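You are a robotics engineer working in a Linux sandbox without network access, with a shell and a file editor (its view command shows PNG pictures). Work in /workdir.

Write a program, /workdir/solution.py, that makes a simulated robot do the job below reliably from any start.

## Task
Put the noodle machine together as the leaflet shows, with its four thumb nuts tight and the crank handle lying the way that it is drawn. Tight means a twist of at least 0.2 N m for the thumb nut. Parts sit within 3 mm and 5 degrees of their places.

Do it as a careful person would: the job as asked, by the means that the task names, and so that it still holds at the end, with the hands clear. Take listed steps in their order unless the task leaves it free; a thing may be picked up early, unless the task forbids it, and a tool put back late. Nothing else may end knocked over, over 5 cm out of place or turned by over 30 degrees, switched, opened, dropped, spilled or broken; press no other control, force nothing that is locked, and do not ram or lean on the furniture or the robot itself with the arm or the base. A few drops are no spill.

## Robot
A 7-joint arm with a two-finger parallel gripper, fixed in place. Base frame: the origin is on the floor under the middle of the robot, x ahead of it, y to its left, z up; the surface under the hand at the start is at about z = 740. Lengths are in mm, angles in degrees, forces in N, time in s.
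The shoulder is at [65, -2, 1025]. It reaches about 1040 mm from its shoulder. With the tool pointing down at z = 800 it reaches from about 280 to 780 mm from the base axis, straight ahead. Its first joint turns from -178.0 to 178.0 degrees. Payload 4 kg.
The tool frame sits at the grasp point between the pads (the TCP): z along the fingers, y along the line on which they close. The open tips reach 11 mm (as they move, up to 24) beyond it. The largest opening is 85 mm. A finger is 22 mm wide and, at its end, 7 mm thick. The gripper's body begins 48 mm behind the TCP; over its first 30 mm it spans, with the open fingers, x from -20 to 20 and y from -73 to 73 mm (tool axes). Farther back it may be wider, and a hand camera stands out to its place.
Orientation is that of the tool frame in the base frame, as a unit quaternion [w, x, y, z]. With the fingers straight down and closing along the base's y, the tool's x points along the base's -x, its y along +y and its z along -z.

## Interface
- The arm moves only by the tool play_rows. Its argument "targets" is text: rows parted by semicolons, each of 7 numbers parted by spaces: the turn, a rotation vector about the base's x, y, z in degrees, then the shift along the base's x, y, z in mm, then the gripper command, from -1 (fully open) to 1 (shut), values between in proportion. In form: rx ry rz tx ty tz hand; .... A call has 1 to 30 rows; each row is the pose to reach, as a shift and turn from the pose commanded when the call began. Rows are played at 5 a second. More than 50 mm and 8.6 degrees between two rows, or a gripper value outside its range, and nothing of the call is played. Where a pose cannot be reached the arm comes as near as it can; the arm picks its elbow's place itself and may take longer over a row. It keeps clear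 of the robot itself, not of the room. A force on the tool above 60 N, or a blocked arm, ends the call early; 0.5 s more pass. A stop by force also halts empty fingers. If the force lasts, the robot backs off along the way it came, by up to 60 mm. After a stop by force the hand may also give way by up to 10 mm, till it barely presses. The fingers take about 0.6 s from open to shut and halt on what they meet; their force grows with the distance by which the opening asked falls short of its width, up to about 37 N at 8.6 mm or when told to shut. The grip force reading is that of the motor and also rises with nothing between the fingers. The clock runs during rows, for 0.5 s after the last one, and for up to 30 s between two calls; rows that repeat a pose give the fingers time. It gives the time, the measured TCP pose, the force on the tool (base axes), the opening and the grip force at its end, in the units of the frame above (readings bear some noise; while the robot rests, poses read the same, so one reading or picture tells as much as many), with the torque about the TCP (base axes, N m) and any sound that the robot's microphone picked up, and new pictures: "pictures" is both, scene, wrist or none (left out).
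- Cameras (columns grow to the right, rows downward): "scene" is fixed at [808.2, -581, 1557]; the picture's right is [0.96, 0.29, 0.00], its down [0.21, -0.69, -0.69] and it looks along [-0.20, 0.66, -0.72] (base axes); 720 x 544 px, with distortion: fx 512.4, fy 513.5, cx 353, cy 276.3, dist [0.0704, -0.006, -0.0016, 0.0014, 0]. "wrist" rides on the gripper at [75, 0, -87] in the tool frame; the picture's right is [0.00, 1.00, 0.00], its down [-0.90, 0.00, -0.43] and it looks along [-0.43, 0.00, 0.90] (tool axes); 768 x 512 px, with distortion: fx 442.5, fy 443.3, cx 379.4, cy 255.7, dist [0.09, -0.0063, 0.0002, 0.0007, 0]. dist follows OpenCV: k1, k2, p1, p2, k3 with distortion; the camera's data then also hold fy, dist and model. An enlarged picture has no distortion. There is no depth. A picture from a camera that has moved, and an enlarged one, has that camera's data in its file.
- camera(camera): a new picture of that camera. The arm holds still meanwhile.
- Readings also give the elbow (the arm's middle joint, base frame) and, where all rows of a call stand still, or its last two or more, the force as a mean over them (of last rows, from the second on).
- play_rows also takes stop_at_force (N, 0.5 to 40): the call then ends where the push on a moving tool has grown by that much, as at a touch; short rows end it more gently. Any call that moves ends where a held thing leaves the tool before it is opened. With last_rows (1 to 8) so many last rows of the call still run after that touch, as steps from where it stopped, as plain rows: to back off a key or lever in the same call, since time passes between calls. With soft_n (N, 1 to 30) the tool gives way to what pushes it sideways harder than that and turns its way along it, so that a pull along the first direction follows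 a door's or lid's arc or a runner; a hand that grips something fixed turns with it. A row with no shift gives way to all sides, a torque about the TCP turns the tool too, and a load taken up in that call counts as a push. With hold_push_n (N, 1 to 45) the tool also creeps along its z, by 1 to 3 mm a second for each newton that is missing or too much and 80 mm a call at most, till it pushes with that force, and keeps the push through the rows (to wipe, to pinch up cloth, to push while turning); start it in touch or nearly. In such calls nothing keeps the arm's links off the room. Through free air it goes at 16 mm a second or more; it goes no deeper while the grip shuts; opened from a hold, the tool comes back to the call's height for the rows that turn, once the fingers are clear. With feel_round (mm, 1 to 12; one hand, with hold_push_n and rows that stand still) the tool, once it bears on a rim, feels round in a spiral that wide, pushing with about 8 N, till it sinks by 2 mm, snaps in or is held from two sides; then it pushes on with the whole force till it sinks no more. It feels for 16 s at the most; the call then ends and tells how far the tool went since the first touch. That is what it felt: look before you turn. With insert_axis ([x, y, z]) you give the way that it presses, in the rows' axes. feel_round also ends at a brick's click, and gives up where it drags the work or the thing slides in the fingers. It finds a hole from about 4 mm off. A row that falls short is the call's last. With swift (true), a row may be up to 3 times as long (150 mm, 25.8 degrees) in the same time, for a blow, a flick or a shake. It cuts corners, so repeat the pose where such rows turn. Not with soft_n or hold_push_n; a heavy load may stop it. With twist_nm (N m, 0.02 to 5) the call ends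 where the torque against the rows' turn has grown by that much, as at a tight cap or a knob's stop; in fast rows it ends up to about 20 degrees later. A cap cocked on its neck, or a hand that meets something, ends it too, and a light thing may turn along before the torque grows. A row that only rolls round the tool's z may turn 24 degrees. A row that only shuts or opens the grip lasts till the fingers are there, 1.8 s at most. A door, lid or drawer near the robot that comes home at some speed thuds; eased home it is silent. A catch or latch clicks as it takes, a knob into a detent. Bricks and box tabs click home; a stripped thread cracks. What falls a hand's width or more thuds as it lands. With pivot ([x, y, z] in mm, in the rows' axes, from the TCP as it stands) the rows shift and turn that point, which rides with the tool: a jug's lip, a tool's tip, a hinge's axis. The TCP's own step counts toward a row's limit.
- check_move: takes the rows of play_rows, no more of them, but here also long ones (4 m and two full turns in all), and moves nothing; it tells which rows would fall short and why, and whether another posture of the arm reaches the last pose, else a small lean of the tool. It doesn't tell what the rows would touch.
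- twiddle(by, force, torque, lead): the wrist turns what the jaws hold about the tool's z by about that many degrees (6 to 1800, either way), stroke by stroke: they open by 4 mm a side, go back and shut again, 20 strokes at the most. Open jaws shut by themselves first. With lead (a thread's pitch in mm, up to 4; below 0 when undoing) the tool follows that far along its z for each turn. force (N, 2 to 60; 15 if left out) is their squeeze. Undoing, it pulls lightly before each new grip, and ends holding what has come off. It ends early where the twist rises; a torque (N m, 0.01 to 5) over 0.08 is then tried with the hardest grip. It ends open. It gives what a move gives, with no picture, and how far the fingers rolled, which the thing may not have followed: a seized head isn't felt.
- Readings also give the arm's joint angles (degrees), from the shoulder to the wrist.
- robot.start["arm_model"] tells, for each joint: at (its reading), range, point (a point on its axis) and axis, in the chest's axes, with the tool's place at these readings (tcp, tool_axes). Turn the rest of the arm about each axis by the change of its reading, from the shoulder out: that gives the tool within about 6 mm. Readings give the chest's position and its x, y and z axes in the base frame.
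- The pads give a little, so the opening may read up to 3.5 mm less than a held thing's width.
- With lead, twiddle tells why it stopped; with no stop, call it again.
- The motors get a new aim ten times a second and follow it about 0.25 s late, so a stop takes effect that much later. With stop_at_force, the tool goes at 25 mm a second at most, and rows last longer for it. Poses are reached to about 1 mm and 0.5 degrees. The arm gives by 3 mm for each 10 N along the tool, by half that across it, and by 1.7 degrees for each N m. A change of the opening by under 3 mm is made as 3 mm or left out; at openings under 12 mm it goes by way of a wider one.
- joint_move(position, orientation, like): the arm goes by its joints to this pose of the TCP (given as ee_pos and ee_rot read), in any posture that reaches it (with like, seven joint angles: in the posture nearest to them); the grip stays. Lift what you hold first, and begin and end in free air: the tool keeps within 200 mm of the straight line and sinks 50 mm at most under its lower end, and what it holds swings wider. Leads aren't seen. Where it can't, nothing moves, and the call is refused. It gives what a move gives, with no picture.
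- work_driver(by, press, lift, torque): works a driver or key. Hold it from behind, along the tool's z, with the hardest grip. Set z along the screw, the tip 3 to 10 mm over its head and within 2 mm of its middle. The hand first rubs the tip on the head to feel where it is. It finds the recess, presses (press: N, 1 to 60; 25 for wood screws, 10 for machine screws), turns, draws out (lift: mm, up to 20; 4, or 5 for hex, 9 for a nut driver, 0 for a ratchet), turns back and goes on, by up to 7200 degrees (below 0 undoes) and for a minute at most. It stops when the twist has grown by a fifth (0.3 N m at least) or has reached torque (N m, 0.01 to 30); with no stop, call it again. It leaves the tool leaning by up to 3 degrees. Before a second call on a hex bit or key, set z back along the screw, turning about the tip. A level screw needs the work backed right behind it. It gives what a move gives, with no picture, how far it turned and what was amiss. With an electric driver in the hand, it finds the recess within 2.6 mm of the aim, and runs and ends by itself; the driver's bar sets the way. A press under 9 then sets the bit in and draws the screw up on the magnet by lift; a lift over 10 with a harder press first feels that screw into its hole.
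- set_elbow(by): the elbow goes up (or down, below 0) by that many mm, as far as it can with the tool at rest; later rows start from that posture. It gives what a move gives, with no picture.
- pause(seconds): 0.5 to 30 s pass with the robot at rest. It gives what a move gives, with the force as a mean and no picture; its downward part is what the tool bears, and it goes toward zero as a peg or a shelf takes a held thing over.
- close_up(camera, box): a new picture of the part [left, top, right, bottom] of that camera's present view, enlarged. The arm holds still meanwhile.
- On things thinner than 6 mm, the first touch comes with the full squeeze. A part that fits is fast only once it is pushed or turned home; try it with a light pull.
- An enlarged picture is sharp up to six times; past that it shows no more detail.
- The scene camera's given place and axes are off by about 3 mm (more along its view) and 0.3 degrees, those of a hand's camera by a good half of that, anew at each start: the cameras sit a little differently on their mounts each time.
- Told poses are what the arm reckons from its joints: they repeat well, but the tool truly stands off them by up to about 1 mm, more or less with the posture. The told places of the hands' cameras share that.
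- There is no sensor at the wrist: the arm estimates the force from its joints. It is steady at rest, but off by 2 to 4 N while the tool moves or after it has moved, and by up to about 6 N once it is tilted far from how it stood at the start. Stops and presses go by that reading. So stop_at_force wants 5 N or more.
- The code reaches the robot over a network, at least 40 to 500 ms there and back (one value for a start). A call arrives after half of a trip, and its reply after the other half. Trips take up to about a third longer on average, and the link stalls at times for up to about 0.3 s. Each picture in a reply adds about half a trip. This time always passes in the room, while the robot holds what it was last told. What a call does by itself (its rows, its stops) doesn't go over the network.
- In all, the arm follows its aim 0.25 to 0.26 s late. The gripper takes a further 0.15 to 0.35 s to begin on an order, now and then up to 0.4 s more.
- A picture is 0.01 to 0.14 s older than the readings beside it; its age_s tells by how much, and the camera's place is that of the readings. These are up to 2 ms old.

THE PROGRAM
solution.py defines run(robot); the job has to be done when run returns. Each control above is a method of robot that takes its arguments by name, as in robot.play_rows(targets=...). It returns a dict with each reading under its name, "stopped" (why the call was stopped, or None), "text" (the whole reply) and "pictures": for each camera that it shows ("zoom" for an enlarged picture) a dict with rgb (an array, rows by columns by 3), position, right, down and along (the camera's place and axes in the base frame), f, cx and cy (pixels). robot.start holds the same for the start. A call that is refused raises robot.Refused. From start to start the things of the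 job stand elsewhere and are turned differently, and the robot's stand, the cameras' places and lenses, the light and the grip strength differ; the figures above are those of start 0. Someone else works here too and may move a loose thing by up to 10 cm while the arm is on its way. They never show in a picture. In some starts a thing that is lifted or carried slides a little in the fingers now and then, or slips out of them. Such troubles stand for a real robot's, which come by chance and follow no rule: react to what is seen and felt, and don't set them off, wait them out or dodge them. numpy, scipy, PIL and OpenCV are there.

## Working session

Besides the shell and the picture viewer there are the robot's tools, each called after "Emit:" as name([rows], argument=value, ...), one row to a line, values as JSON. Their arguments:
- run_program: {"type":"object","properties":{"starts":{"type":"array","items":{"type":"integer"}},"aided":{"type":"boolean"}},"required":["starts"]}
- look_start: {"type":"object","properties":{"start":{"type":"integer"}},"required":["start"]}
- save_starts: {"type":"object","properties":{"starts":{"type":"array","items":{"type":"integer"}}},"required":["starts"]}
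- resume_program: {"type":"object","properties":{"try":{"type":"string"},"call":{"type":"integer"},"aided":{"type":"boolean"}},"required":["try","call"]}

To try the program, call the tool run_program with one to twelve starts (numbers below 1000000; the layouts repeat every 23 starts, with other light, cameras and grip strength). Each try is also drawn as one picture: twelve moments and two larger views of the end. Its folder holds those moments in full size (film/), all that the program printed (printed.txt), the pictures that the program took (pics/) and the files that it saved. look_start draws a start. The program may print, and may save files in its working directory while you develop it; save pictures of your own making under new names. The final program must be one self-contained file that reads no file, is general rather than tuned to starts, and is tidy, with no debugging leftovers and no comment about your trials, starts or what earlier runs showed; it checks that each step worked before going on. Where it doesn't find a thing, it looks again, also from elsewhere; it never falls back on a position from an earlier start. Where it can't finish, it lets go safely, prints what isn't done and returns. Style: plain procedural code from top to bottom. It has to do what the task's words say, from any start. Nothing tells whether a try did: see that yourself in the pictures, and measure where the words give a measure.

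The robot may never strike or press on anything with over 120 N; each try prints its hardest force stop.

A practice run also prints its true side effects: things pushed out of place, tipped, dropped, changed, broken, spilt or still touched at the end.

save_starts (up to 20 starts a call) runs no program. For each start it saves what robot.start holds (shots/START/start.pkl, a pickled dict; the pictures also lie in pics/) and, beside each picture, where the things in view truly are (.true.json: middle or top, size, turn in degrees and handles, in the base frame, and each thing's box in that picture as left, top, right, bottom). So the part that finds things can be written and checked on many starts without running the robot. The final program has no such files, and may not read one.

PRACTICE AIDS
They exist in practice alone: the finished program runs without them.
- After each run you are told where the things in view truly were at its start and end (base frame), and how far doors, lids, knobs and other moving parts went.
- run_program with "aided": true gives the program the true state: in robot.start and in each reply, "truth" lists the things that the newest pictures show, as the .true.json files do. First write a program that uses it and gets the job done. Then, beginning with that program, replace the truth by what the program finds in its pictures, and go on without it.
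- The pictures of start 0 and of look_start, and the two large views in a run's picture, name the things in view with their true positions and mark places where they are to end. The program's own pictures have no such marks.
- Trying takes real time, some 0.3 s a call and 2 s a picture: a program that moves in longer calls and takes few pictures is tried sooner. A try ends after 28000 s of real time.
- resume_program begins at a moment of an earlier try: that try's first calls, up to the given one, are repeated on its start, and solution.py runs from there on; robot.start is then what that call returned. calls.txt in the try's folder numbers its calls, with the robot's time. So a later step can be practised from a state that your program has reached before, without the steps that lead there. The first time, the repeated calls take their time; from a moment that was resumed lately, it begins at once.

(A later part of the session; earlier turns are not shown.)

```bash
cd /workdir && cat src/d_arm.py src/h_job.py src/z_dev.py
```

```text
# ---------------------------------------------------------------- the arm

STATE = {}
UPPER_ARM, FOREARM, WRIST_TO_TCP = 420.8, 314.4, 309.5
FULL_STRETCH = 723.0
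WRIST_BEND = 110.0
DOWN = pose(roll=180)


class Trouble(Exception):
    """A step did not work."""


def take_reading(reply):
    w, x, y, z = reply['ee_rot']
    tool = np.eye(4)
    tool[:3, :3] = Rotation.from_quat([x, y, z, w]).as_matrix()
    tool[:3, 3] = reply['ee_pos']
    STATE.update(reply=reply, tool=tool, width=reply['grip_width'])
    return reply


def wrist_from_shoulder(T):
    return T[:3, 3] - WRIST_TO_TCP * T[:3, 2] - STATE['shoulder']


def joints_for(T):
    """Joint angles for a tool pose with the elbow straight up; None where the arm is too short or too long."""
    wrist = wrist_from_shoulder(T)
    span = np.linalg.norm(wrist)
    if not 260 < span <= FULL_STRETCH + 0.5 or np.hypot(*wrist[:2]) < 170:
        return None
    azimuth = np.degrees(np.arctan2(wrist[1], wrist[0]))
    elbow = 180 - np.degrees(np.arccos((UPPER_ARM ** 2 + FOREARM ** 2 - span ** 2) / (2 * UPPER_ARM * FOREARM)))
    raised = np.arccos((UPPER_ARM ** 2 + span ** 2 - FOREARM ** 2) / (2 * UPPER_ARM * span))
    shoulder = np.degrees(np.arccos(wrist[2] / span) - raised)
    M = (pose(yaw=azimuth, pitch=shoulder + elbow).T @ T @ pose(yaw=180))[:3, :3]
    side = 1 if M[0, 2] >= 0 else -1
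    bend = side * np.degrees(np.arccos(np.clip(M[2, 2], -1, 1)))
    roll = -np.degrees(np.arctan2(side * M[1, 2], side * M[0, 2]))
    twist = -np.degrees(np.arctan2(side * M[2, 1], -side * M[2, 0]))
    return np.array([azimuth, shoulder, 0, elbow, roll, bend, twist])


def strain(T):
    """How awkward a pose is for the arm."""
    q = joints_for(T)
    if q is None or abs(q[5]) > WRIST_BEND or abs(q[6]) > 166:
        return np.inf
    return (max(0, abs(q[6]) - 110) / 40) ** 2 + (max(0, 25 - q[5]) / 10) ** 2 + (max(0, 42 - q[3]) / 14) ** 2


def to_polar(T, twist_near):
    """A tool pose as azimuth, radius, height, lean (two numbers) and twist, seen from the arm's first axis."""
    offset = T[:3, 3] - STATE['shoulder']
    azimuth = np.degrees(np.arctan2(offset[1], offset[0]))
    R = turn([0, 0, -azimuth]) @ T[:3, :3]
    axis = np.cross([0, 0, -1], R[:, 2])
    lean = axis * np.degrees(np.arctan2(np.linalg.norm(axis), -R[2, 2])) / max(np.linalg.norm(axis), 1e-9)
    twist = twist_near + wrap(heading(turn(-lean) @ R) - twist_near)
    return np.array([azimuth, np.hypot(*offset[:2]), T[2, 3], lean[0], lean[1], twist])


def from_polar(polar):
    azimuth, radius, height, lean_x, lean_y, twist = polar
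    base = pose(*STATE['shoulder'][:2], 0, azimuth) @ pose(radius, 0, height)
    return base @ nudge([0, 0, 0, lean_x, lean_y, 0]) @ pose(yaw=twist) @ DOWN


def within_reach(T):
    """The pose, drawn toward the robot as far as the arm's length asks, and leaning outward as far as the wrist asks."""
    for lean in range(0, 40, 2):
        U = from_polar(to_polar(T, 0) - [0, 0, 0, 0, lean, 0])
        wrist = wrist_from_shoulder(U)
        radius = np.hypot(*wrist[:2])
        excess = radius - np.sqrt(max(FULL_STRETCH ** 2 - wrist[2] ** 2, 1.0))
        U = shifted(U, [*(-max(excess, 0) * wrist[:2] / radius), 0])
        q = joints_for(U)
        if q is None or q[5] < WRIST_BEND + 2:
            break
    return U


def grip_command(width):
    return float(np.clip(1 - 2 * width / 85.0, -1, 1))


def between(A, B, share):
    T = shifted(A, share * (B[:3, 3] - A[:3, 3]))
    T[:3, :3] = turn(share * turn_of(B[:3, :3] @ A[:3, :3].T)) @ A[:3, :3]
    return T


def play(rows, **options):
    """Play tool poses as rows, in calls of up to thirty rows and under half a turn, until a call is stopped."""
    base, lines = STATE['tool'], []
    for number, T in enumerate(rows, 1):
        turned = turn_of(T[:3, :3] @ base[:3, :3].T)
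        lines.append(' '.join('%.3f' % value for value in (*turned, *(T[:3, 3] - base[:3, 3]), STATE['grip'])))
        if number == len(rows) or len(lines) == 30 or np.linalg.norm(turned) > 140:
            if take_reading(STATE['robot'].play_rows(targets='; '.join(lines), **options))['stopped']:
                break
            base, lines = T, []
    return STATE['reply']


def follow(path, pace=44.0, **options):
    """Go through the poses at up to pace mm a row, gently at both ends."""
    path = [STATE['tool']] + list(path)
    legs = [max(np.linalg.norm(B[:3, 3] - A[:3, 3]) / pace, np.linalg.norm(turn_of(B @ inverse(A))) / 8.0, 1e-6)
            for A, B in zip(path, path[1:])]
    marks = np.r_[0, np.cumsum(legs)]
    steps = np.ones(int(np.ceil(marks[-1])) + (2 if marks[-1] > 1 else 0))
    if len(steps) > 2:
        steps[[0, -1]] = 0.4
    places = np.interp(np.cumsum(steps) / steps.sum() * marks[-1], marks, np.arange(len(path)))
    rows = [between(path[min(int(p), len(legs) - 1)], path[min(int(p) + 1, len(legs))], p - min(int(p), len(legs) - 1)) for p in places]
    return play(rows, **options)


def pose_error(T):
    return np.linalg.norm(T[:3, 3] - STATE['tool'][:3, 3]), np.linalg.norm(turn_of(T @ inverse(STATE['tool'])))


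def settle(T, distance=0.25, angle=0.15):
    """Trim the tool onto a pose that it nearly has."""
    for _ in range(3):
        off, turned = pose_error(T)
        if off < distance and turned < angle:
            return
        follow([T])


def set_opening(width):
    STATE['grip'] = grip_command(width)
    return play([STATE['tool']] * 2)


def polar_ends(goal):
    """The tool's pose and the goal, each with the twist that the last joint has there."""
    q = joints_for(within_reach(goal))
    return to_polar(STATE['tool'], STATE['reply']['joint angles'][6]), to_polar(goal, 0 if q is None else q[6])


def route(goal, height, inward):
    """Poses that go up to the height, round the robot, and down to the goal."""
    a, b = polar_ends(goal)
    top_a, top_b = a.copy(), b.copy()
    top_a[2], top_b[2] = max(a[2], height), max(b[2], height)
    path = []
    for p, r, bulge in ((a, top_a, 0), (top_a, top_b, inward), (top_b, b, 0)):
        count = int(np.max(abs(r - p) / [2.0, 20, 20, 5, 5, 8]) + bulge / 10) + 1
        for share in np.arange(1, count + 1) / count:
            path.append(within_reach(from_polar(p + share * (r - p) - [0, bulge * np.sin(np.pi * share), 0, 0, 0, 0])))
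    return path[:-1] + [goal]


# ---------------------------------------------------------------- the job


def do_step(name, place):
    """Go on until the place is filled; after each trouble, first see how things stand."""
    unsettled = False
    for _ in range(20):
        try:
            if unsettled:
                recover()
                unsettled = False
            make_room()
            fit_part(name, place)
            if filled(place):
                return True
        except Exception as trouble:
            print('%s: %s' % (name, trouble))
            note('TROUBLE', repr(trouble), 't=%.0f' % STATE['reply']['time'], '' if isinstance(trouble, Trouble) else __import__('traceback').format_exc())
            unsettled = True
    return False


def stand_clear():
    """Set down whatever is still in the fingers, and take the hand away."""
    if STATE['held'] is not None:
        try:
            put_aside()
        except Exception:
            follow([shifted(STATE['tool'], [0, 0, TABLE - STATE['tool'][2, 3]])], 5.0, stop_at_force=7.0)
            set_opening(release_width(STATE['width']))
            STATE['held'] = None
    raise_hand(80)


def run(robot):
    STATE.update({'robot': robot, 'grip': -1.0, 'held': None, 'camera error': np.eye(4), 'misses': [],
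                  'work area': np.zeros((1, 3)), 'shoulder': np.array(robot.start['chest position']) + [60, 0, 0]})
    take_reading(robot.start)
    steps = list(STEPS)
    try:
        survey(make_view(robot.start['pictures']['scene']))
        checkpoint(0)
        while steps and do_step(*steps[0]):
            steps.pop(0)
            checkpoint(len(STEPS) - len(steps))
    except (Trouble, robot.Refused) as trouble:
        print(trouble)
    stand_clear()
    print('Not done: ' + ', '.join(name for name, _ in steps) if steps else 'The noodle machine is put together.')


def note(*words):
    print(*words, file=open('log.txt', 'a'))


def note_truth(reply):
    STATE['looks'] = STATE.get('looks', 0) + 1
    note('  look', STATE['looks'], 't=%.1f' % STATE['reply']['time'])
    last = STATE.setdefault('truth', {})
    if reply.get('truth'):
        import json
        print(json.dumps({'look': STATE['looks'], 'truth': reply['truth'], 'known': [(t['name'], t['lost'], None if t['T'] is None else np.round(t['T'], 4).tolist()) for t in THINGS],
                          'held': STATE['held'] and (STATE['held']['name'], np.round(STATE['tool'] @ STATE['in hand'], 4).tolist()), 'width': STATE['width']}, default=lambda o: np.asarray(o).tolist()), file=open('truth.jsonl', 'a'))


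def checkpoint(number):
    import pickle
    things = [dict(t, shape=None, askew=[], on=None if t['on'] is None else t['on']['name']) for t in THINGS]
    pickle.dump((things, {k: v for k, v in STATE.items() if k not in ('robot', 'reply', 'held', 'marks')}, STATE['reply']['time']), open('state%02d.pkl' % number, 'wb'))
```

```bash
cd /workdir && cat src/e_plan.py
```

```text
# ---------------------------------------------------------------- choosing grasps and ways

THINGS = []
UPRIGHT = np.eye(4)
DROPS = (0, 3, 6, 10, 15)
ENTRY = {'catcher': 13, 'ribbed roller': 35, 'smooth roller': 24, 'clamp bar': 27, 'thumb nut': 17, 'finger guard': 17, 'feed chute': 17}
HALF_TURNS = [pose(), pose(yaw=180)]
ROLLS = [pose(roll=a) for a in (0, 15, -15, 30, -30, 38, -38, 45, -45)]
SYMMETRIES = {'catcher': [pose()], 'crank handle': [pose()], 'smooth roller': ROLLS[:5],
              'ribbed roller': [r @ h for r in ROLLS for h in HALF_TURNS],
              'thumb nut': [pose(yaw=a) for a in range(0, 360, 30)]}

# Where to take each part: x, y, the direction in which the jaws close, the width, heights for the finger tips, a cost.
HOLDS = {
    'catcher': [(0, -40.6, 90, 4.8, (17, 21), 0), (0, -40.6, 0, 39.4, (16, 20), 1.5)]
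    + [(x, y, 0, 2.5, (4,), 4) for x in (-65.65, 65.65) for y in (-20, 0, 20)]
    + [(x, 41.65, 90, 2.5, (4,), 3) for x in (-35, 0, 35)] + [(x, -41.65, 90, 2.5, (4,), 4) for x in (-45, 45)],
    'ribbed roller': [(0, 0, 90, 24.4, (-8, -5), 0)] + [(x, 0, 90, 24.4, (-8, -5), 4) for x in (-25, 25)],
    'smooth roller': [(4, 0, 90, 37.7, (-12, -8), 0)] + [(x, 0, 90, 37.7, (-12, -8), 4) for x in (-12, 20)],
    'bearing block': [(0, 0, 0, 21.6, (16, 22, 27, 30), 0), (0, 0, 90, 34, (16,), 1)],
    'clamp bar': [(0, 0, 0, 19.8, (1.5, 3.5), 0), (0, 0, 90, 71.8, (1.5, 3), 0.3)],
    'thumb nut': [(0, 0, a, 25.3, (4,), 0) for a in range(0, 180, 30)],
    'finger guard': [(0, 0, a, 17.6, (6,), 0.2 * (a != 90)) for a in range(0, 180, 15)],
    'feed chute': [(x, y, 0, 4, (5,), abs(y) / 15) for x in (-54, 54) for y in (-15, 0, 15)]
    + [(x, 0, 90, 64, (1.5,), 1) for x in (-54, 54)],
    'crank handle': [(11.7, y, 0, 7.9, (2,), abs(y + 36) / 10) for y in (-36, -28, -42)] + [(42, -65.5, 90, 18, (2,), 2.9)],
    'frame': [(114.6, 0, 90, 39.6, (50, 58), 0)],
}
# How to take a toppled part from any side: the direction in which the jaws close, the width, its half sizes across that.
TIPPING_HOLDS = {'thumb nut': [(90, 25.3, 12.55, 7.45)], 'clamp bar': [(90, 71.8, 9.9, 4.95)],
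                 'bearing block': [(0, 21.6, 17, 19.5), (90, 34, 10.8, 19.5)]}


def add_thing(name, T=None, on=None):
    """List a thing. Until it has a pose it is lost; what sits in the cradle or the frame goes where that goes.

    A part that has fallen may lie in any way. If it lies askew on other things, it keeps the views that show it so.
    """
    THINGS.append({'name': name, 'shape': SHAPES[name], 'T': T, 'on': on, 'lost': T is None, 'fallen': False, 'askew': []})
    return THINGS[-1]


def move_thing(thing, T):
    for other in THINGS:
        if other['on'] is thing:
            other.update(T=T @ inverse(thing['T']) @ other['T'], lost=False)
    thing.update(T=T, lost=False)


def lose(thing):
    thing['on'] = None
    for other in THINGS:
        other['lost'] |= other is thing or other['on'] is thing


def named(name):
    return [thing for thing in THINGS if thing['name'] == name]


def obstacles(*left_out):
    left_out += (STATE['held'],)
    return [(t['shape'], t['T']) for t in THINGS if not t['lost'] and not any(t is other for other in left_out)]


def middle_of(name, T):
    return apply(T, SHAPES[name]['middle'])


def inside_work_area(places):
    """How far the places lie inside the outline round the job's things, where the table is known to be free."""
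    return -(places[..., :2] @ STATE['work area'][:, :2].T + STATE['work area'][:, 2]).max(-1)


def tidied(name, T):
    """Among the like poses of a symmetric part, the one for which its grasps are listed."""
    if 'roller' in name:
        return T @ pose(roll=np.degrees(np.arctan2(-T[2, 1], T[2, 2])))
    if name == 'thumb nut' and abs(T[2, 2]) < 0.985:
        return T @ pose(yaw=np.degrees(np.arctan2(-T[2, 1], -T[2, 0])))
    if name == 'clamp bar' and T[2, 2] < -0.3:
        return T @ pose(z=SHAPES[name]['high'][2], pitch=180)
    return T


def grasps_of(thing):
    """The tool's poses in the part's axes, leaning about the line on which the jaws close."""
    name, grasps = thing['name'], []
    for x, y, closing, width, floors, cost in HOLDS[name]:
        for flip, lean, (rank, floor) in itertools.product((0, 180), (0, 8, 16, 24, 32, 40, 47), enumerate(floors)):
            sine = np.sin(np.radians(lean))
            G = pose(x, y, floor, closing - 90 + flip) @ pose(8 * sine, 0, 11 * sine, pitch=-lean) @ DOWN @ pose(z=-tip_length(width))
            grasps.append({'G': G, 'width': width, 'cost': cost + 0.4 * rank + (lean / 30) ** 2,
                           'direct': cost < 3 and not (name == 'thumb nut' and lean) or 'roller' in name})
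    for closing, width, *half in TIPPING_HOLDS.get(name, []) if thing['T'][2, 2] < 0.97 else []:
        for flip, side, lean in itertools.product((0, 180), (0, 90, 180, 270), (0, 20, 37, 45, 53, 70)):
            back = turn([0, side + lean, 0])[::2, 2].round(6)
            x, z = np.sign(back) * np.maximum(1.5 + 11 * abs(back[::-1]) - half, -8 * abs(back))
            G = pose(0, 0, half[1], closing - 90 + flip) @ pose(x, 0, z, pitch=side + lean) @ DOWN @ pose(z=-tip_length(width))
            grasps.append({'G': G, 'width': width, 'cost': 1 + 0.5 * (lean in (20, 70)), 'direct': False})
    return grasps


def clears_table(T, width):
    points = hand_shape(width)['skin']
    return (apply(T, points)[:, 2] > TABLE + np.where(points[:, 2] < -45, 6, 0.7)).all()


def room(T, width, things, way=(0, 0, 1)):
    """The hand's least distance from the things as it comes along the way to this pose."""
    points, least = apply(T, hand_shape(width)['skin']), 5.0
    for distance in (0, 8, 20, 40, 70):
        least = clearance(points + distance * np.array(way), things, least)
        if least < 0.7:
            return 0.0
    return least


def crowding(gap):
    return (max(0.0, 4 - gap) / 1.6) ** 2 if gap > 0 else np.inf


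def look_pose(T):
    return T @ pose(z=-70)


def rate_pick(thing, grasp):
    """The cost of taking the thing with this grasp, and how far to open for it."""
    T, width, others = thing['T'] @ grasp['G'], grasp['width'], obstacles(thing)
    if not clears_table(T, width) or strain(look_pose(T)) == np.inf:
        return np.inf, None
    best = 0.0, None
    for margin in (10, 7, 5, 3.5):
        opening = float(np.clip(width + 2 * margin, 14, 85))
        if min(margin, 5) > best[0]:
            best = max(best, (min(margin, room(T, opening, others + [(thing['shape'], thing['T'])])), opening), key=lambda b: b[0])
    if best[0] and clearance(apply(look_pose(T), hand_shape(85)['skin']), others) < 8:
        return np.inf, None
    return crowding(best[0]), best[1]


def release_width(width):
    return float(np.clip(width + 5, 14, 85))


def way_out(T):
    """The steepest way up that runs along the pads."""
    way = np.array([0, 0, 1.0]) - T[2, 1] * T[:3, 1]
    return way / np.linalg.norm(way)


def rate_place(thing, T, width, staging):
    """The cost of letting go with the tool at T, and how far above it the hand has to stay."""
    best = np.inf, None
    for drop in DROPS[:1] if staging or thing['name'] == 'crank handle' else DROPS:
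        if drop / 3 < best[0] and clears_table(shifted(T, [0, 0, drop]), width):
            ways = [(0, 0, 1)] + [way_out(T) * 0.3] * bool(abs(T[2, 1]) > 0.1)
            cost = drop / 3 + crowding(min(room(shifted(T, [0, 0, drop]), release_width(width), obstacles(thing), way) for way in ways))
            best = min(best, (cost, drop), key=lambda b: b[0])
    return best


def arrival_strain(T, entry):
    first = strain(T)
    return first if first == np.inf else max(first, strain(shifted(T, entry)))


def plan_move(thing, goals, staging, limit):
    """The cheapest grasp with which the thing can be taken and brought to one of the goals (pose, cost, entry)."""
    upside_down_nut = thing['name'] == 'thumb nut' and thing['T'][2, 2] < -0.985
    options = []
    for grasp in grasps_of(thing):
        if (staging or grasp['direct']) and clears_table(thing['T'] @ grasp['G'], grasp['width']):
            arrivals = None
            for S in SYMMETRIES['thumb nut'][:6] if upside_down_nut else [UPRIGHT]:
                turned = dict(grasp, G=S @ grasp['G'])
                cost = grasp['cost'] + strain(thing['T'] @ turned['G'])
                if cost < limit:
                    arrivals = arrivals or [(extra + arrival_strain(goal @ grasp['G'], entry), goal) for goal, extra, entry in goals]
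                    options += [(cost + more, turned, goal @ S.T) for more, goal in arrivals if cost + more < limit]
    best = None
    for cost, grasp, goal in sorted(options, key=lambda option: option[0]):
        if cost >= limit:
            break
        if 'opening' not in grasp:
            grasp['crowding'], grasp['opening'] = rate_pick(thing, grasp)
        if cost + grasp['crowding'] < limit:
            more, drop = rate_place(thing, goal @ grasp['G'], grasp['width'], staging)
            if cost + grasp['crowding'] + more < limit:
                limit = cost + grasp['crowding'] + more
                best = dict(grasp, goal=goal, drop=drop, total=limit, staging=staging)
    return best


def entry_of(name, place):
    """From where, in the frame's axes, a part goes straight to its place: there it still hangs free of the machine."""
    return np.array([31.0, 0, 0] if name == 'crank handle' else [0, 0, ENTRY.get(name, 116 - place[2])], float)


def goals_for(name, place):
    """The poses in which a part sits rightly at its place. A nut may be set on slightly askew where the arm is short."""
    F = named('frame')[0]['T']
    T, entry = F @ pose(*place), F[:3, :3] @ entry_of(name, place)
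    goals = [(T @ S, (abs(S[2, 1]) * 1.5) ** 2, entry) for S in SYMMETRIES.get(name, HALF_TURNS)]
    if name == 'thumb nut':
        outward = pose(*T[:3, 3], to_polar(T, 0)[0])
        goals += [(outward @ pose(pitch=-lean) @ inverse(outward) @ G, 2 * lean, entry) for G, _, _ in goals for lean in (1.5, 3)]
    return goals


def free_spots(thing, rest):
    """For each heading, the poses (with a cost) in which the part would lie free among the job's things."""
    free = np.ones((600, 600), np.uint8)
    for shape, T in obstacles(thing):
        cv2.fillConvexPoly(free, cv2.convexHull(np.rint(apply(T, np.vstack(shape['solids']))[:, :2] / 4 + 300).astype(np.int32)), 0)
    gaps = 4 * cv2.distanceTransform(free, cv2.DIST_L2, 3)
    grid = 4.0 * np.dstack(np.meshgrid(*[np.arange(-300, 300)] * 2))
    inside = inside_work_area(grid)
    rows, columns = 4 * np.array(np.nonzero(((inside > 0) & (abs(np.linalg.norm(grid - STATE['shoulder'][:2], axis=2) - 600) < 270))[::4, ::4]))
    places = np.c_[grid[rows, columns], np.full(len(rows), TABLE)]
    distant = np.linalg.norm(places - thing['T'][:3, 3], axis=1) / 400 + (np.maximum(50 - inside[rows, columns], 0) / 30) ** 2
    spots = []
    for yaw in range(0, 360, 20):
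        T = pose(yaw=yaw) @ rest
        T[:2, 3] -= middle_of(thing['name'], T)[:2]
        cells = np.unique(np.rint(apply(T, skin_of(thing['shape']))[:, :2] / 4).astype(int), axis=0)
        gap = gaps[rows[:, None] + cells[:, 1], columns[:, None] + cells[:, 0]].min(1)
        support = (inside[rows[:, None] + cells[:, 1], columns[:, None] + cells[:, 0]] > 0).mean(1)
        costs = (np.maximum(50 - gap, 0) / 22) ** 2 + 12 * (1 - support) + distant
        spots.append([(shifted(T, places[i]), costs[i]) for i in np.argsort(costs)[:400:2] if gap[i] >= 8 and support[i] > 0.75])
    return spots


def spots_toward(thing, rest, goals, staging, limit):
    """Free spots, listed as goals, from which the part could go on to one of the given goals."""
    usable = []
    for grasp in grasps_of(thing) if goals else []:
        lying = shifted(rest, [0, 0, TABLE]) @ grasp['G']
        if (staging or grasp['direct']) and lying[2, 2] < -0.5 and clears_table(lying, grasp['width']):
            options = [(grasp['cost'] + extra + arrival_strain(goal @ grasp['G'], entry), goal) for goal, extra, entry in goals]
            options = [option for option in sorted(options, key=lambda option: option[0])[:3] if option[0] < limit]
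            usable += [(cost + rate_place(thing, goal @ grasp['G'], grasp['width'], staging)[0], grasp['G'])
                       for cost, goal in options[:3 if staging else 1]]
    usable = sorted((u for u in usable if u[0] < limit), key=lambda u: u[0])[:8]
    spots = []
    for same_heading in free_spots(thing, rest) if usable else []:
        rated = [(T, extra + min(cost + strain(T @ G) for cost, G in usable), [0, 0, 20]) for T, extra in same_heading]
        spots += [spot for spot in sorted(rated, key=lambda spot: spot[1])[:12:3] if spot[1] < limit]
    return spots


def plan_staging(thing, goals, limit):
    """A move to a free spot from which the part can go on to the goals; a toppled part is tipped up by quarter turns."""
    rests, staging = RESTS[thing['name']], False
    sides = [rest @ S for rest in rests if abs(rest[2, 2]) < 0.5 for S in HALF_TURNS]
    for lying in [rests[:1]] + [sides, [rest for rest in rests if rest[2, 2] < -0.5]] * bool(thing['T'][2, 2] < 0.97):
        spots = [spot for rest in lying for spot in spots_toward(thing, rest, goals, staging, limit)]
        for _ in range(6):
            plan = plan_move(thing, spots, True, limit + 10)
            if plan is None:
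                break
            was, thing['T'] = thing['T'], tidied(thing['name'], plan['goal'])
            onward = plan_move(thing, goals, staging, limit)
            thing['T'] = was
            if onward:
                return plan
            spots = [spot for spot in spots if not np.allclose(spot[0][:, 3], plan['goal'][:, 3])]
        goals, staging, limit = spots, True, limit + 10
    return None


def plan_clearing(things):
    """A move that takes a loose part away from beside one of the things."""
    for thing, other in itertools.product(things, THINGS):
        if other is not thing and other['name'] in PARTS and other['on'] is None and not other['lost']:
            if clearance(apply(thing['T'], skin_of(thing['shape'])), [(other['shape'], other['T'])]) < 25:
                spots = [(T, cost, [0, 0, 20]) for rest in RESTS[other['name']] for S in HALF_TURNS
                         for same_heading in free_spots(other, rest @ S) for T, cost in same_heading[:30:10]]
                plan = plan_move(other, spots, True, 26.0)
                if plan:
                    return other, plan
    return None, None


def choose_move(things, goals):
    """Which of the things to take, and how: straight to a goal where that goes well, else by way of a free spot."""
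    ready = [thing for thing in things if not thing['askew'] or 'roller' in thing['name']]
    plan, thing = min([(plan_move(thing, goals, False, 16.0), thing) for thing in ready] + [(None, None)],
                      key=lambda p: p[0]['total'] if p[0] else np.inf)
    if plan is None or plan['total'] > 9:
        for other in things:
            staged = plan_staging(other, goals, plan['total'] - 4 if plan else 16.0)
            if staged:
                return other, staged
    return (thing, plan) if plan else plan_clearing(things)


def crank_room(F):
    """How far the crank would stay from the leaflet on its way in, if the frame stood at F."""
    name, place = STEPS[-1]
    points = [apply(F @ pose(*(place + share * entry_of(name, place))), skin_of(SHAPES[name])) for share in (0, 1)]
    return clearance(np.vstack(points), [(thing['shape'], thing['T']) for thing in named('leaflet')])


def drag_goals(frame):
    """Where a short pull at its gearbox can bring the frame so that the crank gets room. The frame turns as it slides."""
    others = obstacles(frame, *[thing for thing in THINGS if thing['on'] is frame])
    centre, goals = pose(*frame['shape']['middle'][:2]), []
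    for length, direction in itertools.product((10, 16, 22, 28, 35, 42), np.radians(np.arange(0, 360, 15))):
        x, y = length * np.cos(direction), length * np.sin(direction)
        F = frame['T'] @ centre @ pose(x, y, 0, 0.68 * y) @ inverse(centre)
        if abs(y) < 30 and crank_room(F) > 14:
            gap = clearance(apply(F, skin_of(frame['shape'])), others)
            goals += [(F, length / 20 + crowding(gap / 3) + crowding(crank_room(F) / 6), [0, 0, 0])] * bool(gap > 4)
    return goals


def carried_points():
    points, held = hand_shape(STATE['width'])['skin'][::5], STATE['held']
    points = points[points[:, 2] > -280]
    return points if held is None else np.vstack([points, apply(STATE['in hand'], skin_of(held['shape'])[::2])])


def cheapest_walk(costs, heights, start, end):
    """The cheapest walk through a grid of (stage of turning, row, column), in which the turning only goes on."""
    index, links = np.arange(costs.size).reshape(costs.shape), []
    for step in itertools.product((0, 1), (-1, 0, 1), (-1, 0, 1)):
        here, there = (tuple(slice(max(0, -sign * s), n - max(0, sign * s)) for s, n in zip(step, costs.shape)) for sign in (1, -1))
        length = np.linalg.norm(np.multiply(step, (10, 15, 15))) + abs(heights[here] - heights[there])
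        links.append([(length * (costs[here] + costs[there])).ravel(), index[here].ravel(), index[there].ravel()])
    prices, origins, ends = (np.concatenate(column) for column in zip(*links))
    before = dijkstra(csr_matrix((prices, (origins, ends)), (costs.size,) * 2), indices=index[start], return_predecessors=True)[1]
    walk = [index[end]]
    while walk[-1] != index[start]:
        walk.append(before[walk[-1]])
    return np.unravel_index(walk[::-1], costs.shape)


def low_route(goal):
    """Poses that bring the load over the goal close above the table, round other things rather than over them.

    A roller is drawn straight up out of its place and goes across at one height.
    """
    start, (a, b), points = STATE['tool'], polar_ends(goal), carried_points()
    load = apply(STATE['in hand'], skin_of(STATE['held']['shape']))
    grid = np.dstack(np.meshgrid(*[5.0 * np.arange(-150, 151)] * 2)) + (start[:2, 3] + goal[:2, 3]) / 2
    ground = np.maximum(relief(obstacles(), grid, TABLE), np.where(inside_work_area(grid) < -45, TABLE + 60, 0))
    ground = cv2.dilate(ground.astype(np.float32), cv2.getStructuringElement(cv2.MORPH_ELLIPSE, (7, 7)))
    places, heights, costs = grid[60:-60:3, 60:-60:3], [], []
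    shares = np.linspace(0, 1, 2 + int(max(abs(b[0] + b[5] - a[0] - a[5]), np.linalg.norm(b[3:5] - a[3:5])) / 9))
    for polar in a + shares[:, None] * (b - a):
        R = from_polar(polar)[:3, :3]
        heights.append(resting_height(ground, points @ R.T, 5.0, 60, 3) + 12)
        wrist = np.dstack([places, heights[-1]]) - WRIST_TO_TCP * R[:, 2] - STATE['shoulder']
        twist = polar[0] + polar[5] - np.degrees(np.arctan2(wrist[..., 1], wrist[..., 0]))
        awkward = np.maximum(abs(np.linalg.norm(wrist, axis=2) - 520) - 195, 0) + np.maximum(abs(twist) - 155, 0)
        fall = heights[-1] + (load @ R[2]).min() - TABLE
        astray = np.maximum(25 - inside_work_area(places + R[:2] @ load.mean(0)), 0)
        costs.append(1 + 3 * awkward + (astray / 15) ** 2 + (fall / 30) ** 2 * ('roller' not in STATE['held']['name']))
    first, last = (np.rint((T[1::-1, 3] - places[0, 0, ::-1]) / 15).clip(0, len(places) - 1).astype(int) for T in (start, goal))
    walk = cheapest_walk(np.array(costs), np.array(heights), (0, *first), (len(shares) - 1, *last))
    track = np.c_[places[walk[1:]], shares[walk[0]]]
    track[0, :2], track[-1, :2] = start[:2, 3], goal[:2, 3]
    track[1:-1] = (track[:-2] + track[1:-1] + track[2:]) / 3
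    z = np.array(heights)[walk]
    z[0], z[-1] = max(z[0], start[2, 3]), max(z[-1], goal[2, 3])
    apart = np.maximum(abs(np.arange(len(z))[:, None] - np.arange(len(z))) - 1, 0)
    z = (z - 25 * apart * ('roller' not in STATE['held']['name'])).max(1)
    for rise in (0, 15, 40, 80):
        path = [within_reach(pose(x, y, height + rise) @ pose(*-T[:3, 3]) @ T)
                for (x, y, share), height in zip(track, z) for T in [from_polar(a + share * (b - a))]]
        if all(clearance(apply(T, points), obstacles(), 5) >= 5 and apply(T, points)[:, 2].min() > TABLE + 5 for T in path):
            break
    note('  low route: %d steps, rise %d, heights' % (len(z), rise), np.round(z[::3] - TABLE).astype(int).tolist())
    return path
```

```bash
cd /workdir && cat src/f_survey.py
```

```text
# ---------------------------------------------------------------- moving about and looking

COUNTS = {'frame': 1, 'cradle': 1, 'catcher': 1, 'finger guard': 1, 'feed chute': 1, 'crank handle': 1, 'clamp bar': 2,
          'bearing block': 4, 'thumb nut': 4}
# Where to look from: degrees beside the frame, radius and lean of the hand.
OVERVIEW = [(36, 400, 22), (0, 420, 22), (-34, 480, 22), (-30, 700, 32), (0, 680, 28), (28, 680, 32)]
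OUTSKIRTS = [(52, 620, 22), (18, 330, 10), (-18, 350, 10), (-55, 520, 22), (-48, 700, 32), (-15, 740, 38)]
REVIEW = (0, 80, -80)
OVERHEAD = 1070.0
IN_NOTCHES = [5, 0.02, 0.02, 0.01, 0.01, 0.01]


def check_load():
    """Make sure that the fingers still have what they took."""
    thing = STATE['held']
    if thing is not None and STATE['width'] < STATE['hold'] - min(4.0, 0.6 * STATE['hold']):
        note('  SLIPPED', STATE['width'], STATE['hold'], np.round(STATE['tool'][:3, 3]), 't=%.1f' % STATE['reply']['time'], 'thud' in STATE['reply']['text'])
        thing.update(T=STATE['tool'] @ STATE['in hand'], lost=True)
        STATE['held'] = None
        raise Trouble('the %s slipped out of the fingers' % thing['name'])


def drive(path, pace):
    """Follow a path through free air, and keep the elbow up."""
    reply = follow(path, pace)
    note('  drive', reply['stopped'], np.round(pose_error(path[-1]), 1), np.round(reply['joint angles'])) if reply['stopped'] or pose_error(path[-1])[0] > 3 else None
    check_load()
    q = joints_for(path[-1])
    if q is not None and reply['elbow'][2] < STATE['shoulder'][2] + UPPER_ARM * np.cos(np.radians(q[1])) - 25 and not reply['stopped']:
        take_reading(STATE['robot'].set_elbow(by=300))
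        check_load()
    if reply['stopped'] or pose_error(path[-1])[0] > 8:
        raise Trouble('the arm was stopped on its way')


def travel(goal):
    """Take the empty hand to a pose by the lowest way that keeps it well clear of everything."""
    points, things = carried_points(), obstacles()
    low = max(STATE['tool'][2, 3], goal[2, 3])
    for rise, inward in ((0, 0), (25, 0), (50, 0), (80, 0), (110, 0), (80, 70), (150, 0), (150, 80), (220, 60), (300, 100)):
        height = min(low + rise, max(low, 1150))
        path = route(goal, height, inward)
        swept = [apply(T, points) for T in path if T[2, 3] > height - 0.1]
        if all(p[:, 2].min() > TABLE + 50 and clearance(p, things, 20) >= 20 for p in swept):
            break
    drive(path, 44.0)


def carry(goal):
    """Bring the load gently to a place straight above the goal."""
    drive(low_route(goal), 16.0)


def look():
    reply = STATE['robot'].camera(camera='wrist')
    note_truth(reply)
    view = make_view(reply['pictures']['wrist'])
    view.update(T=view['told'] @ STATE['camera error'], hand=[(hand_shape(STATE['width']), STATE['tool'])])
    if STATE['held'] is not None:
        view['hand'].append((STATE['held']['shape'], STATE['tool'] @ STATE['in hand']))
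    return view


def look_from(T):
    travel(T)
    return look()


def aimed_at(point, distance, twist=0.0):
    """A tool pose whose camera has the point in the middle of its picture, leaning as far as the arm's length asks."""
    azimuth, radius = to_polar(pose(*point), 0)[:2]
    for lean in (0, 10, 20, 30, 40):
        T = from_polar([azimuth, radius, point[2], 0, -lean, twist]) @ pose(*-apply(WRIST_CAMERA, [0, -0.12 * distance, distance]))
        if np.linalg.norm(wrist_from_shoulder(T)) < FULL_STRETCH + 20:
            break
    return within_reach(T)


def look_over(stations):
    return [look_from(within_reach(from_polar([STATE['azimuth'] + side, radius, OVERHEAD, 0, -lean, 0])))
            for side, radius, lean in stations]


def level(T):
    """Axes at T that are turned only about the upright."""
    return pose(*T[:3, 3], heading(T, 0 if abs(T[2, 0]) < 0.7 else 1))


def refit(name, T, views, others, reach=5.0):
    """Fit a part that rests on the table. The collar of a nut that lies upside down hardly shows, which is allowed for."""
    turning = 0 if name == 'thumb nut' and T[2, 2] ** 2 > 0.5 else min(8.0, 75 * reach / SHAPES[name]['radius'])
    T, score = fit(SHAPES[name], T, views, ON_TABLE, [reach, reach, 0, 0, 0, turning], level(T), others)
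    return T, score * (1.3 if name == 'thumb nut' and T[2, 2] < -0.9 else 1.0)


def enlarged(view, points):
    """An enlarged picture of that part of the present view in which the points lie."""
    pixels, size = project(view, points), np.array(view['rgb'].shape[1::-1])
    half = np.maximum(np.ptp(pixels, axis=0) / 2 + 20, size / 8)
    corners = np.clip((pixels.min(0) + pixels.max(0)) / 2 + [-half, half], 0, size)
    if np.ptp(corners, axis=0).min() < 50:
        return view
    close = make_view(STATE['robot'].close_up(camera='wrist', box=corners.astype(int).ravel().tolist())['pictures']['zoom'])
    return dict(close, T=view['T'] @ inverse(view['told']) @ close['told'], hand=view['hand'])


def look_closely(name, T):
    """Fit a doubtful find anew from the two sides on which least hides it. A mere likeness shows from one side only."""
    points, things = apply(T, skin_of(SHAPES[name])), obstacles()
    stations = [aimed_at(middle_of(name, T), 380, twist) for twist in (0, 100, -100)]
    stations.sort(key=lambda U: sum(blocked(*other, points, (U @ WRIST_CAMERA)[:3, 3]).sum() for other in things))
    views = [enlarged(look_from(U), points) for U in stations[:2]]
    T = refit(name, T, views, things, 7.0)[0]
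    note('  closely', name, np.round(middle_of(name, T)), np.round(T[2, 2], 1), np.round([refit(name, T, [view], things, 2.0)[1] for view in views], 2))
    return T, np.sqrt(np.prod([refit(name, T, [view], things, 2.0)[1] for view in views]))


def sinks_in(name, T, things):
    """Whether a part at T would lie partly inside one of the things."""
    points = np.vstack([skin_of(SHAPES[name])] + [solid.mean(0) for solid in SHAPES[name]['solids']])
    return clearance(apply(T, points), things, 1.0) < -4


def overlaps(name, T, things):
    """Whether a part at T would lie in or under one of the things."""
    points = apply(T, SHAPES[name]['points'][::4])
    return any(blocked(shape, place, points, T[:3, 3] + [0, 0, 5000]).mean() > 0.15 for shape, place in things)


def matches(name, search, count, rest=UPRIGHT, left_out=None):
    """Fitted poses of the part that lie clear of the known things, the best first."""
    things, found = obstacles(left_out), []
    for T in candidates(name, rest, search, count):
        if not overlaps(name, T, things):
            found.append(refit(name, T, search['views'], search['blockers']))
    return sorted((match for match in found if not sinks_in(name, match[0], things)), key=lambda match: -match[1])


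def green_spot(scene):
    red, green, blue = np.moveaxis(scene['rgb'], 2, 0)
    mask = ((green > 1.35 * red) & (green > 1.08 * blue) & (green > 25) & (blue > 0.9 * red)).astype(np.uint8)
    count, _, stats, middles = cv2.connectedComponentsWithStats(cv2.morphologyEx(mask, cv2.MORPH_CLOSE, np.ones((5, 5))))
    if count > 1 and stats[1:, cv2.CC_STAT_AREA].max() > 1000:
        return on_plane(scene, middles[1 + np.argmax(stats[1:, cv2.CC_STAT_AREA])], TABLE + 35)[0]
    return None


def find_leaflet(scene, middle, views):
    """The leaflet is paler and warmer than the table round the frame."""
    around = np.vstack([ring(radius, *middle[:2], TABLE) for radius in (170, 190, 210)])
    tint = np.log((scene['rgb'] + 3) / (np.median(read(scene['rgb'], project(scene, around)[None])[0], axis=0) + 3))
    warmth = tint[..., 0] - tint[..., 2]
    paper = ((tint[..., 1] > -0.35) & (warmth > 0.035) & (warmth < 0.4) & (tint[..., 0] - tint[..., 1] < 0.17)).astype(np.uint8)
    for operation, size in ((cv2.MORPH_OPEN, 3), (cv2.MORPH_CLOSE, 21), (cv2.MORPH_OPEN, 31), (cv2.MORPH_DILATE, 11)):
        paper = cv2.morphologyEx(paper, operation, np.ones((size, size)))
    found = []
    for mask in (paper, np.ones_like(paper)):
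        search = search_area([dict(scene, directions=edge_directions(scene) * mask[..., None])], middle, 560)
        for T in candidates('leaflet', UPRIGHT, search, 6):
            T, score = fit(SHAPES['leaflet'], T, [scene], [40, 8, 3, 0.3, 0.3, 3], [50, 6, 0, 0, 0, 2])
            T, more = fit(SHAPES['leaflet'], pose(*T[:2, 3], TABLE, heading(T)), views, ON_TABLE, [16, 12, 0, 0, 0, 2])
            found.append((T, score + more))
    T, score = max(found, key=lambda match: match[1])
    note('leaflet', np.round(T[:3, 3]), round(heading(T)), np.round([f[1] for f in found], 2))
    return T if score > 0.5 else None


def calibrate(frame, views, reach):
    """Find how the wrist camera sits on its mount from the frame as it shows from several sides."""
    seen = []
    for view in views:
        T, score = fit(frame['shape'], frame['T'], [view], [5, 5, 5, 1, 1, 1], [reach, reach, 0, 0, 0, 1])
        count = len(visible_edges(frame['shape'], T, view))
        if score > 0.3 and count > 500:
            seen.append((view['told'], inverse(view['T']) @ T, np.sqrt(count / 1500)))

    def misfit(x):
        T = frame['T'] @ nudge(x[6:])
        errors = [weight * step_of(inverse(T) @ told @ nudge(x[:6]) @ relative) / [0.5, 0.5, 0.5, 0.15, 0.15, 0.1]
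                  for told, relative, weight in seen]
        return np.concatenate(errors + [x[:6] / [1.5, 1.5, 1.5, 0.18, 0.18, 0.18], [(T[2, 3] - TABLE) / 0.4], T[2, :2] / 0.0002])

    x = least_squares(misfit, np.zeros(12), loss='soft_l1').x
    note('calibration', len(seen), np.round(x, 2), round(float(np.std(misfit(x))), 2))
    STATE['camera error'], frame['T'] = nudge(x[:6]), frame['T'] @ nudge(x[6:])
    for view in views:
        view['T'] = view['told'] @ STATE['camera error']


def right_way_round(name, T, views):
    """A smooth roller looks much the same from both ends, but its gear is dark."""
    shades = []
    for S in HALF_TURNS if name == 'smooth roller' else []:
        points = apply(T @ S, along_x(ring(16, 0, 0, 92)))
        showing = [view for view in views if in_picture(view, project(view, points)).all()
                   and not any(blocked(*other, points, view['T'][:3, 3]).any() for other in view['hand'])]
        shades.append(np.mean([np.median(read(view['rgb'], project(view, points)[None]).max(-1)) for view in showing] or [65]))
    note('  shades', np.round(shades)) if shades else None
    return tidied(name, T @ HALF_TURNS[int(np.argmin(shades or [0]))])


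def fit_roller(name, T, views, others):
    """A roller in its notches may lie either way round and a little to one side."""
    return fit(SHAPES[name], right_way_round(name, T, views), views, IN_NOTCHES, [7, 0, 0, 0, 0, 0], others=others)


def fit_freely(name, T, views, others):
    """Fit a part that may lie at any slant."""
    shape = SHAPES[name]
    angle = min(8.0, 400 / shape['radius'])
    T = fit(shape, T, views, [4, 4, 4, 2 * angle, 2 * angle, angle], [4, 4, 5, 0, 0, 0], pose(*middle_of(name, T)), others)[0]
    T, score = fit(shape, T, views, [4, 4, 4, angle, angle, angle], None, pose(*middle_of(name, T)), others)
    return shifted(T, [0, 0, max(0, TABLE - apply(T, skin_of(shape))[:, 2].min())]), score


def refit_thing(thing, views, reach):
    """A thing's pose fitted anew, with the freedom that its way of lying leaves it, and how well the views show it there."""
    name, T, others = thing['name'], thing['T'], obstacles(thing)
    if thing['askew']:
        T = fit_freely(name, T, thing['askew'] + views, others)[0]
        return T, fit(thing['shape'], T, thing['askew'][len(REVIEW):] + views, [0.5] * 6, others=others)[1]
    if thing['on'] is not None:
        return fit(thing['shape'], T, views, IN_NOTCHES, [2.5, 0, 0, 0, 0, 0], others=others)
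    return refit(name, T, views, others, reach)


def least_score(name):
    """The share of its edges that a thing has to show; rollers mirror their surroundings and show few."""
    return 0.13 if 'roller' in name else 0.22 if name == 'frame' else 0.25


def trust(wanted, point, near=15):
    """A place counts for less if it lies far from the job, and each time that what was wanted there has been missing."""
    misses = sum(missing == wanted and np.linalg.norm(point - place) < near for missing, place in STATE['misses'])
    reachable = np.linalg.norm(point - STATE['shoulder']) < FULL_STRETCH + WRIST_TO_TCP + 50
    return reachable * 0.7 ** (misses + np.clip(-inside_work_area(point) / 60 - 0.7, 0, 1.5))


def big_things():
    return [(t['shape'], t['T']) for t in THINGS if not t['lost'] and t['shape']['radius'] > 120]


def lost_things(*names):
    return [thing for thing in THINGS if thing['lost'] and thing['on'] is None and (not names or thing['name'] in names)]


def find_lost(views, middle, reach, *names):
    """Search the table round the middle for the things whose places are not known."""
    search = search_area(views, middle, reach, big_things())
    for name in dict.fromkeys(thing['name'] for thing in lost_things(*names)):
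        lost = lost_things(name)
        fallen = any(thing['fallen'] for thing in lost)
        rests = RESTS[name] if fallen else RESTS[name][:1]
        found = [(T, score * trust(name, middle_of(name, T))) for rest in rests for T, score in matches(name, search, 2 * len(lost) + 3, rest)]
        note('  find', name, [(*np.round(T[:2, 3]).astype(int).tolist(), round(heading(T)), round(float(s), 2)) for T, s in sorted(found, key=lambda match: -match[1])[:6]])
        for T, score in sorted(found, key=lambda match: -match[1])[:len(lost) + 4]:
            if lost and score > 0.19 and not overlaps(name, T, obstacles()):
                if name in PARTS and (fallen or name == 'thumb nut' or score < 0.38):
                    T, score = look_closely(name, T)
                if score > least_score(name):
                    lost[-1]['askew'] = []
                    move_thing(lost.pop(), right_way_round(name, T, views))
                else:
                    STATE['misses'].append((name, middle_of(name, T)))


def find_fallen(thing, views, point):
    """The likeliest place of a part that is gone from near the point: on the table, in a notch, or askew on other things."""
    name, things, frame, cradle = thing['name'], obstacles(), named('frame')[0], named('cradle')[0]
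    search = search_area(views, point, 300, big_things())
    found = [(1.15 * score, T, None, []) for rest in RESTS[name] for T, score in matches(name, search, 5, rest)]
    for kind, y, z in CRADLE_NOTCHES:
        if kind == name and not overlaps(name, cradle['T'] @ pose(0, y, z), obstacles(cradle)):
            T, score = fit_roller(name, cradle['T'] @ pose(0, y, z), views, things)
            found.append((1.5 * score, T, cradle, []))
    if max([match[0] * trust(name, middle_of(name, match[1])) for match in found], default=0) < 0.46:
        seats = [frame['T'] @ pose(*place) @ S for kind, place in STEPS if kind == name and not filled(place) for S in HALF_TURNS]
        for number, T in enumerate(seats + heap_candidates(name, views, things, point, 150, 16)):
            T, score = fit_freely(name, T, views, things)
            found.append((score * (number < len(seats) or not sinks_in(name, T, things)), T, None, views))
    note('  fallen', name, [(round(float(m[0]), 2), *np.round(middle_of(name, m[1])).astype(int).tolist(), round(float(m[1][2, 2]), 1), 'notch' if m[2] else 'askew' if m[3] else 'table') for m in sorted(found, key=lambda m: -m[0])[:5]])
    return max([(match[0] * trust(name, middle_of(name, match[1])), *match[1:]) for match in found], key=lambda match: match[0])


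def filled(place):
    return any(thing['on'] is named('frame')[0] and thing.get('place') == place for thing in THINGS)


def search_table(views):
    """Search the whole table for what is lost, from more and more places."""
    for stations in (OVERVIEW, OUTSKIRTS)[len(views) > 0:]:
        if lost_things():
            views = views + look_over(stations)
            find_lost(views, STATE['middle'], 640)


def follow_up(things, views, point):
    """Follow those of the things that have shifted near the point, and mark those that are gone."""
    for thing in things:
        near = not thing['lost'] and np.linalg.norm(thing['T'][:2, 3] - point[:2]) < 150 + thing['shape']['radius']
        if near and in_sight(thing, thing['T'], views):
            T, score = refit_thing(thing, views, 5.0)
            note('  review', thing['name'], np.round(step_of(inverse(thing['T']) @ T), 1), round(score, 2))
            move_thing(thing, T) if score > least_score(thing['name']) else lose(thing)


def seek_fallen(things, views, point):
    """List the lost parts where the views plainly show them. Returns guesses for all of them."""
    guesses = []
    for thing in things:
        score, T, on, askew = find_fallen(thing, views, point)
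        guess = {'T': right_way_round(thing['name'], T, views), 'on': on, 'askew': askew, 'lost': False}
        thing.update(guess if score > least_score(thing['name']) + 0.16 else {}, fallen=True)
        guesses += [(thing, guess)] * bool(score > 0.15)
    return guesses


def review(point):
    """Look round a point anew. What is known to be gone is sought first, since it may hide other things."""
    views = [look_from(aimed_at([*point[:2], TABLE + 20], 380, twist)) for twist in REVIEW]
    follow_up(named('frame') + named('cradle'), views, point)
    find_lost(views, point, 300, 'frame', 'cradle')
    if lost_things('frame', 'cradle'):
        search_table([])
    loose = [thing for thing in THINGS if thing['name'] in PARTS and not thing['lost'] and thing['on'] is not named('frame')[0]]
    guesses = seek_fallen(lost_things(*PARTS), views, point)
    follow_up(loose, views, point)
    if any(thing['lost'] for thing in loose):
        guesses = seek_fallen(lost_things(*PARTS), views, point)
    search_table([])
    for thing, guess in guesses:
        if thing['lost']:
            thing.update(guess)


def in_sight(thing, place, views):
    """Whether most of the thing, if it stood at this place, would show in one of the views."""
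    points, others = apply(place, thing['shape']['points'][::5]), obstacles(thing)
    for view in views:
        shown = in_picture(view, project(view, points))
        for shape, T in view['hand'] + others:
            shown &= ~blocked(shape, T, points, view['T'][:3, 3])
        if shown.mean() > 0.55:
            return True
    return False


def find_surely(thing, views, reach):
    """Find a thing without which the job can't begin."""
    find_lost(views, STATE['middle'], reach, thing['name'])
    if thing['lost']:
        views += look_over(OUTSKIRTS)
        find_lost(views, STATE['middle'], 640, thing['name'])
    if thing['lost']:
        raise Trouble('the %s is nowhere to be seen' % thing['name'])


def outline_work_area():
    corners = np.vstack([apply(T, np.vstack(shape['solids'])) for shape, T in obstacles()])
    STATE['work area'] = ConvexHull(corners[corners[:, 2] < TABLE + 5, :2]).equations


def survey(scene):
    """Look the table over and list the frame, the leaflet and the parts."""
    for name, count in COUNTS.items():
        for _ in range(count):
            add_thing(name)
    frame, cradle, middle = named('frame')[0], named('cradle')[0], green_spot(scene)
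    STATE['middle'] = np.array([550.0, 200.0, TABLE]) if middle is None else middle
    STATE['trouble spot'] = STATE['middle']
    STATE['azimuth'] = to_polar(pose(*STATE['middle']), 0)[0]
    views = look_over(OVERVIEW)
    find_surely(frame, views, 300)
    STATE['middle'] = apply(frame['T'], frame['shape']['middle'])
    leaflet = find_leaflet(scene, STATE['middle'], views)
    if leaflet is not None:
        add_thing('leaflet', leaflet)
    views += [look_from(aimed_at(apply(frame['T'], [10, -10, 50]), 370, twist)) for twist in (100, 0, -100)]
    for reach in (9, 4):
        calibrate(frame, views, reach)
    find_surely(cradle, views, 640)
    for name, y, z in CRADLE_NOTCHES:
        add_thing(name, fit_roller(name, cradle['T'] @ pose(0, y, z), views, obstacles())[0], cradle)
    find_lost(views, STATE['middle'], 640, *(PARTS - {'thumb nut'}))
    outline_work_area()
    find_lost(views, STATE['middle'], 640, 'thumb nut')
    search_table(views)
    outline_work_area()
```

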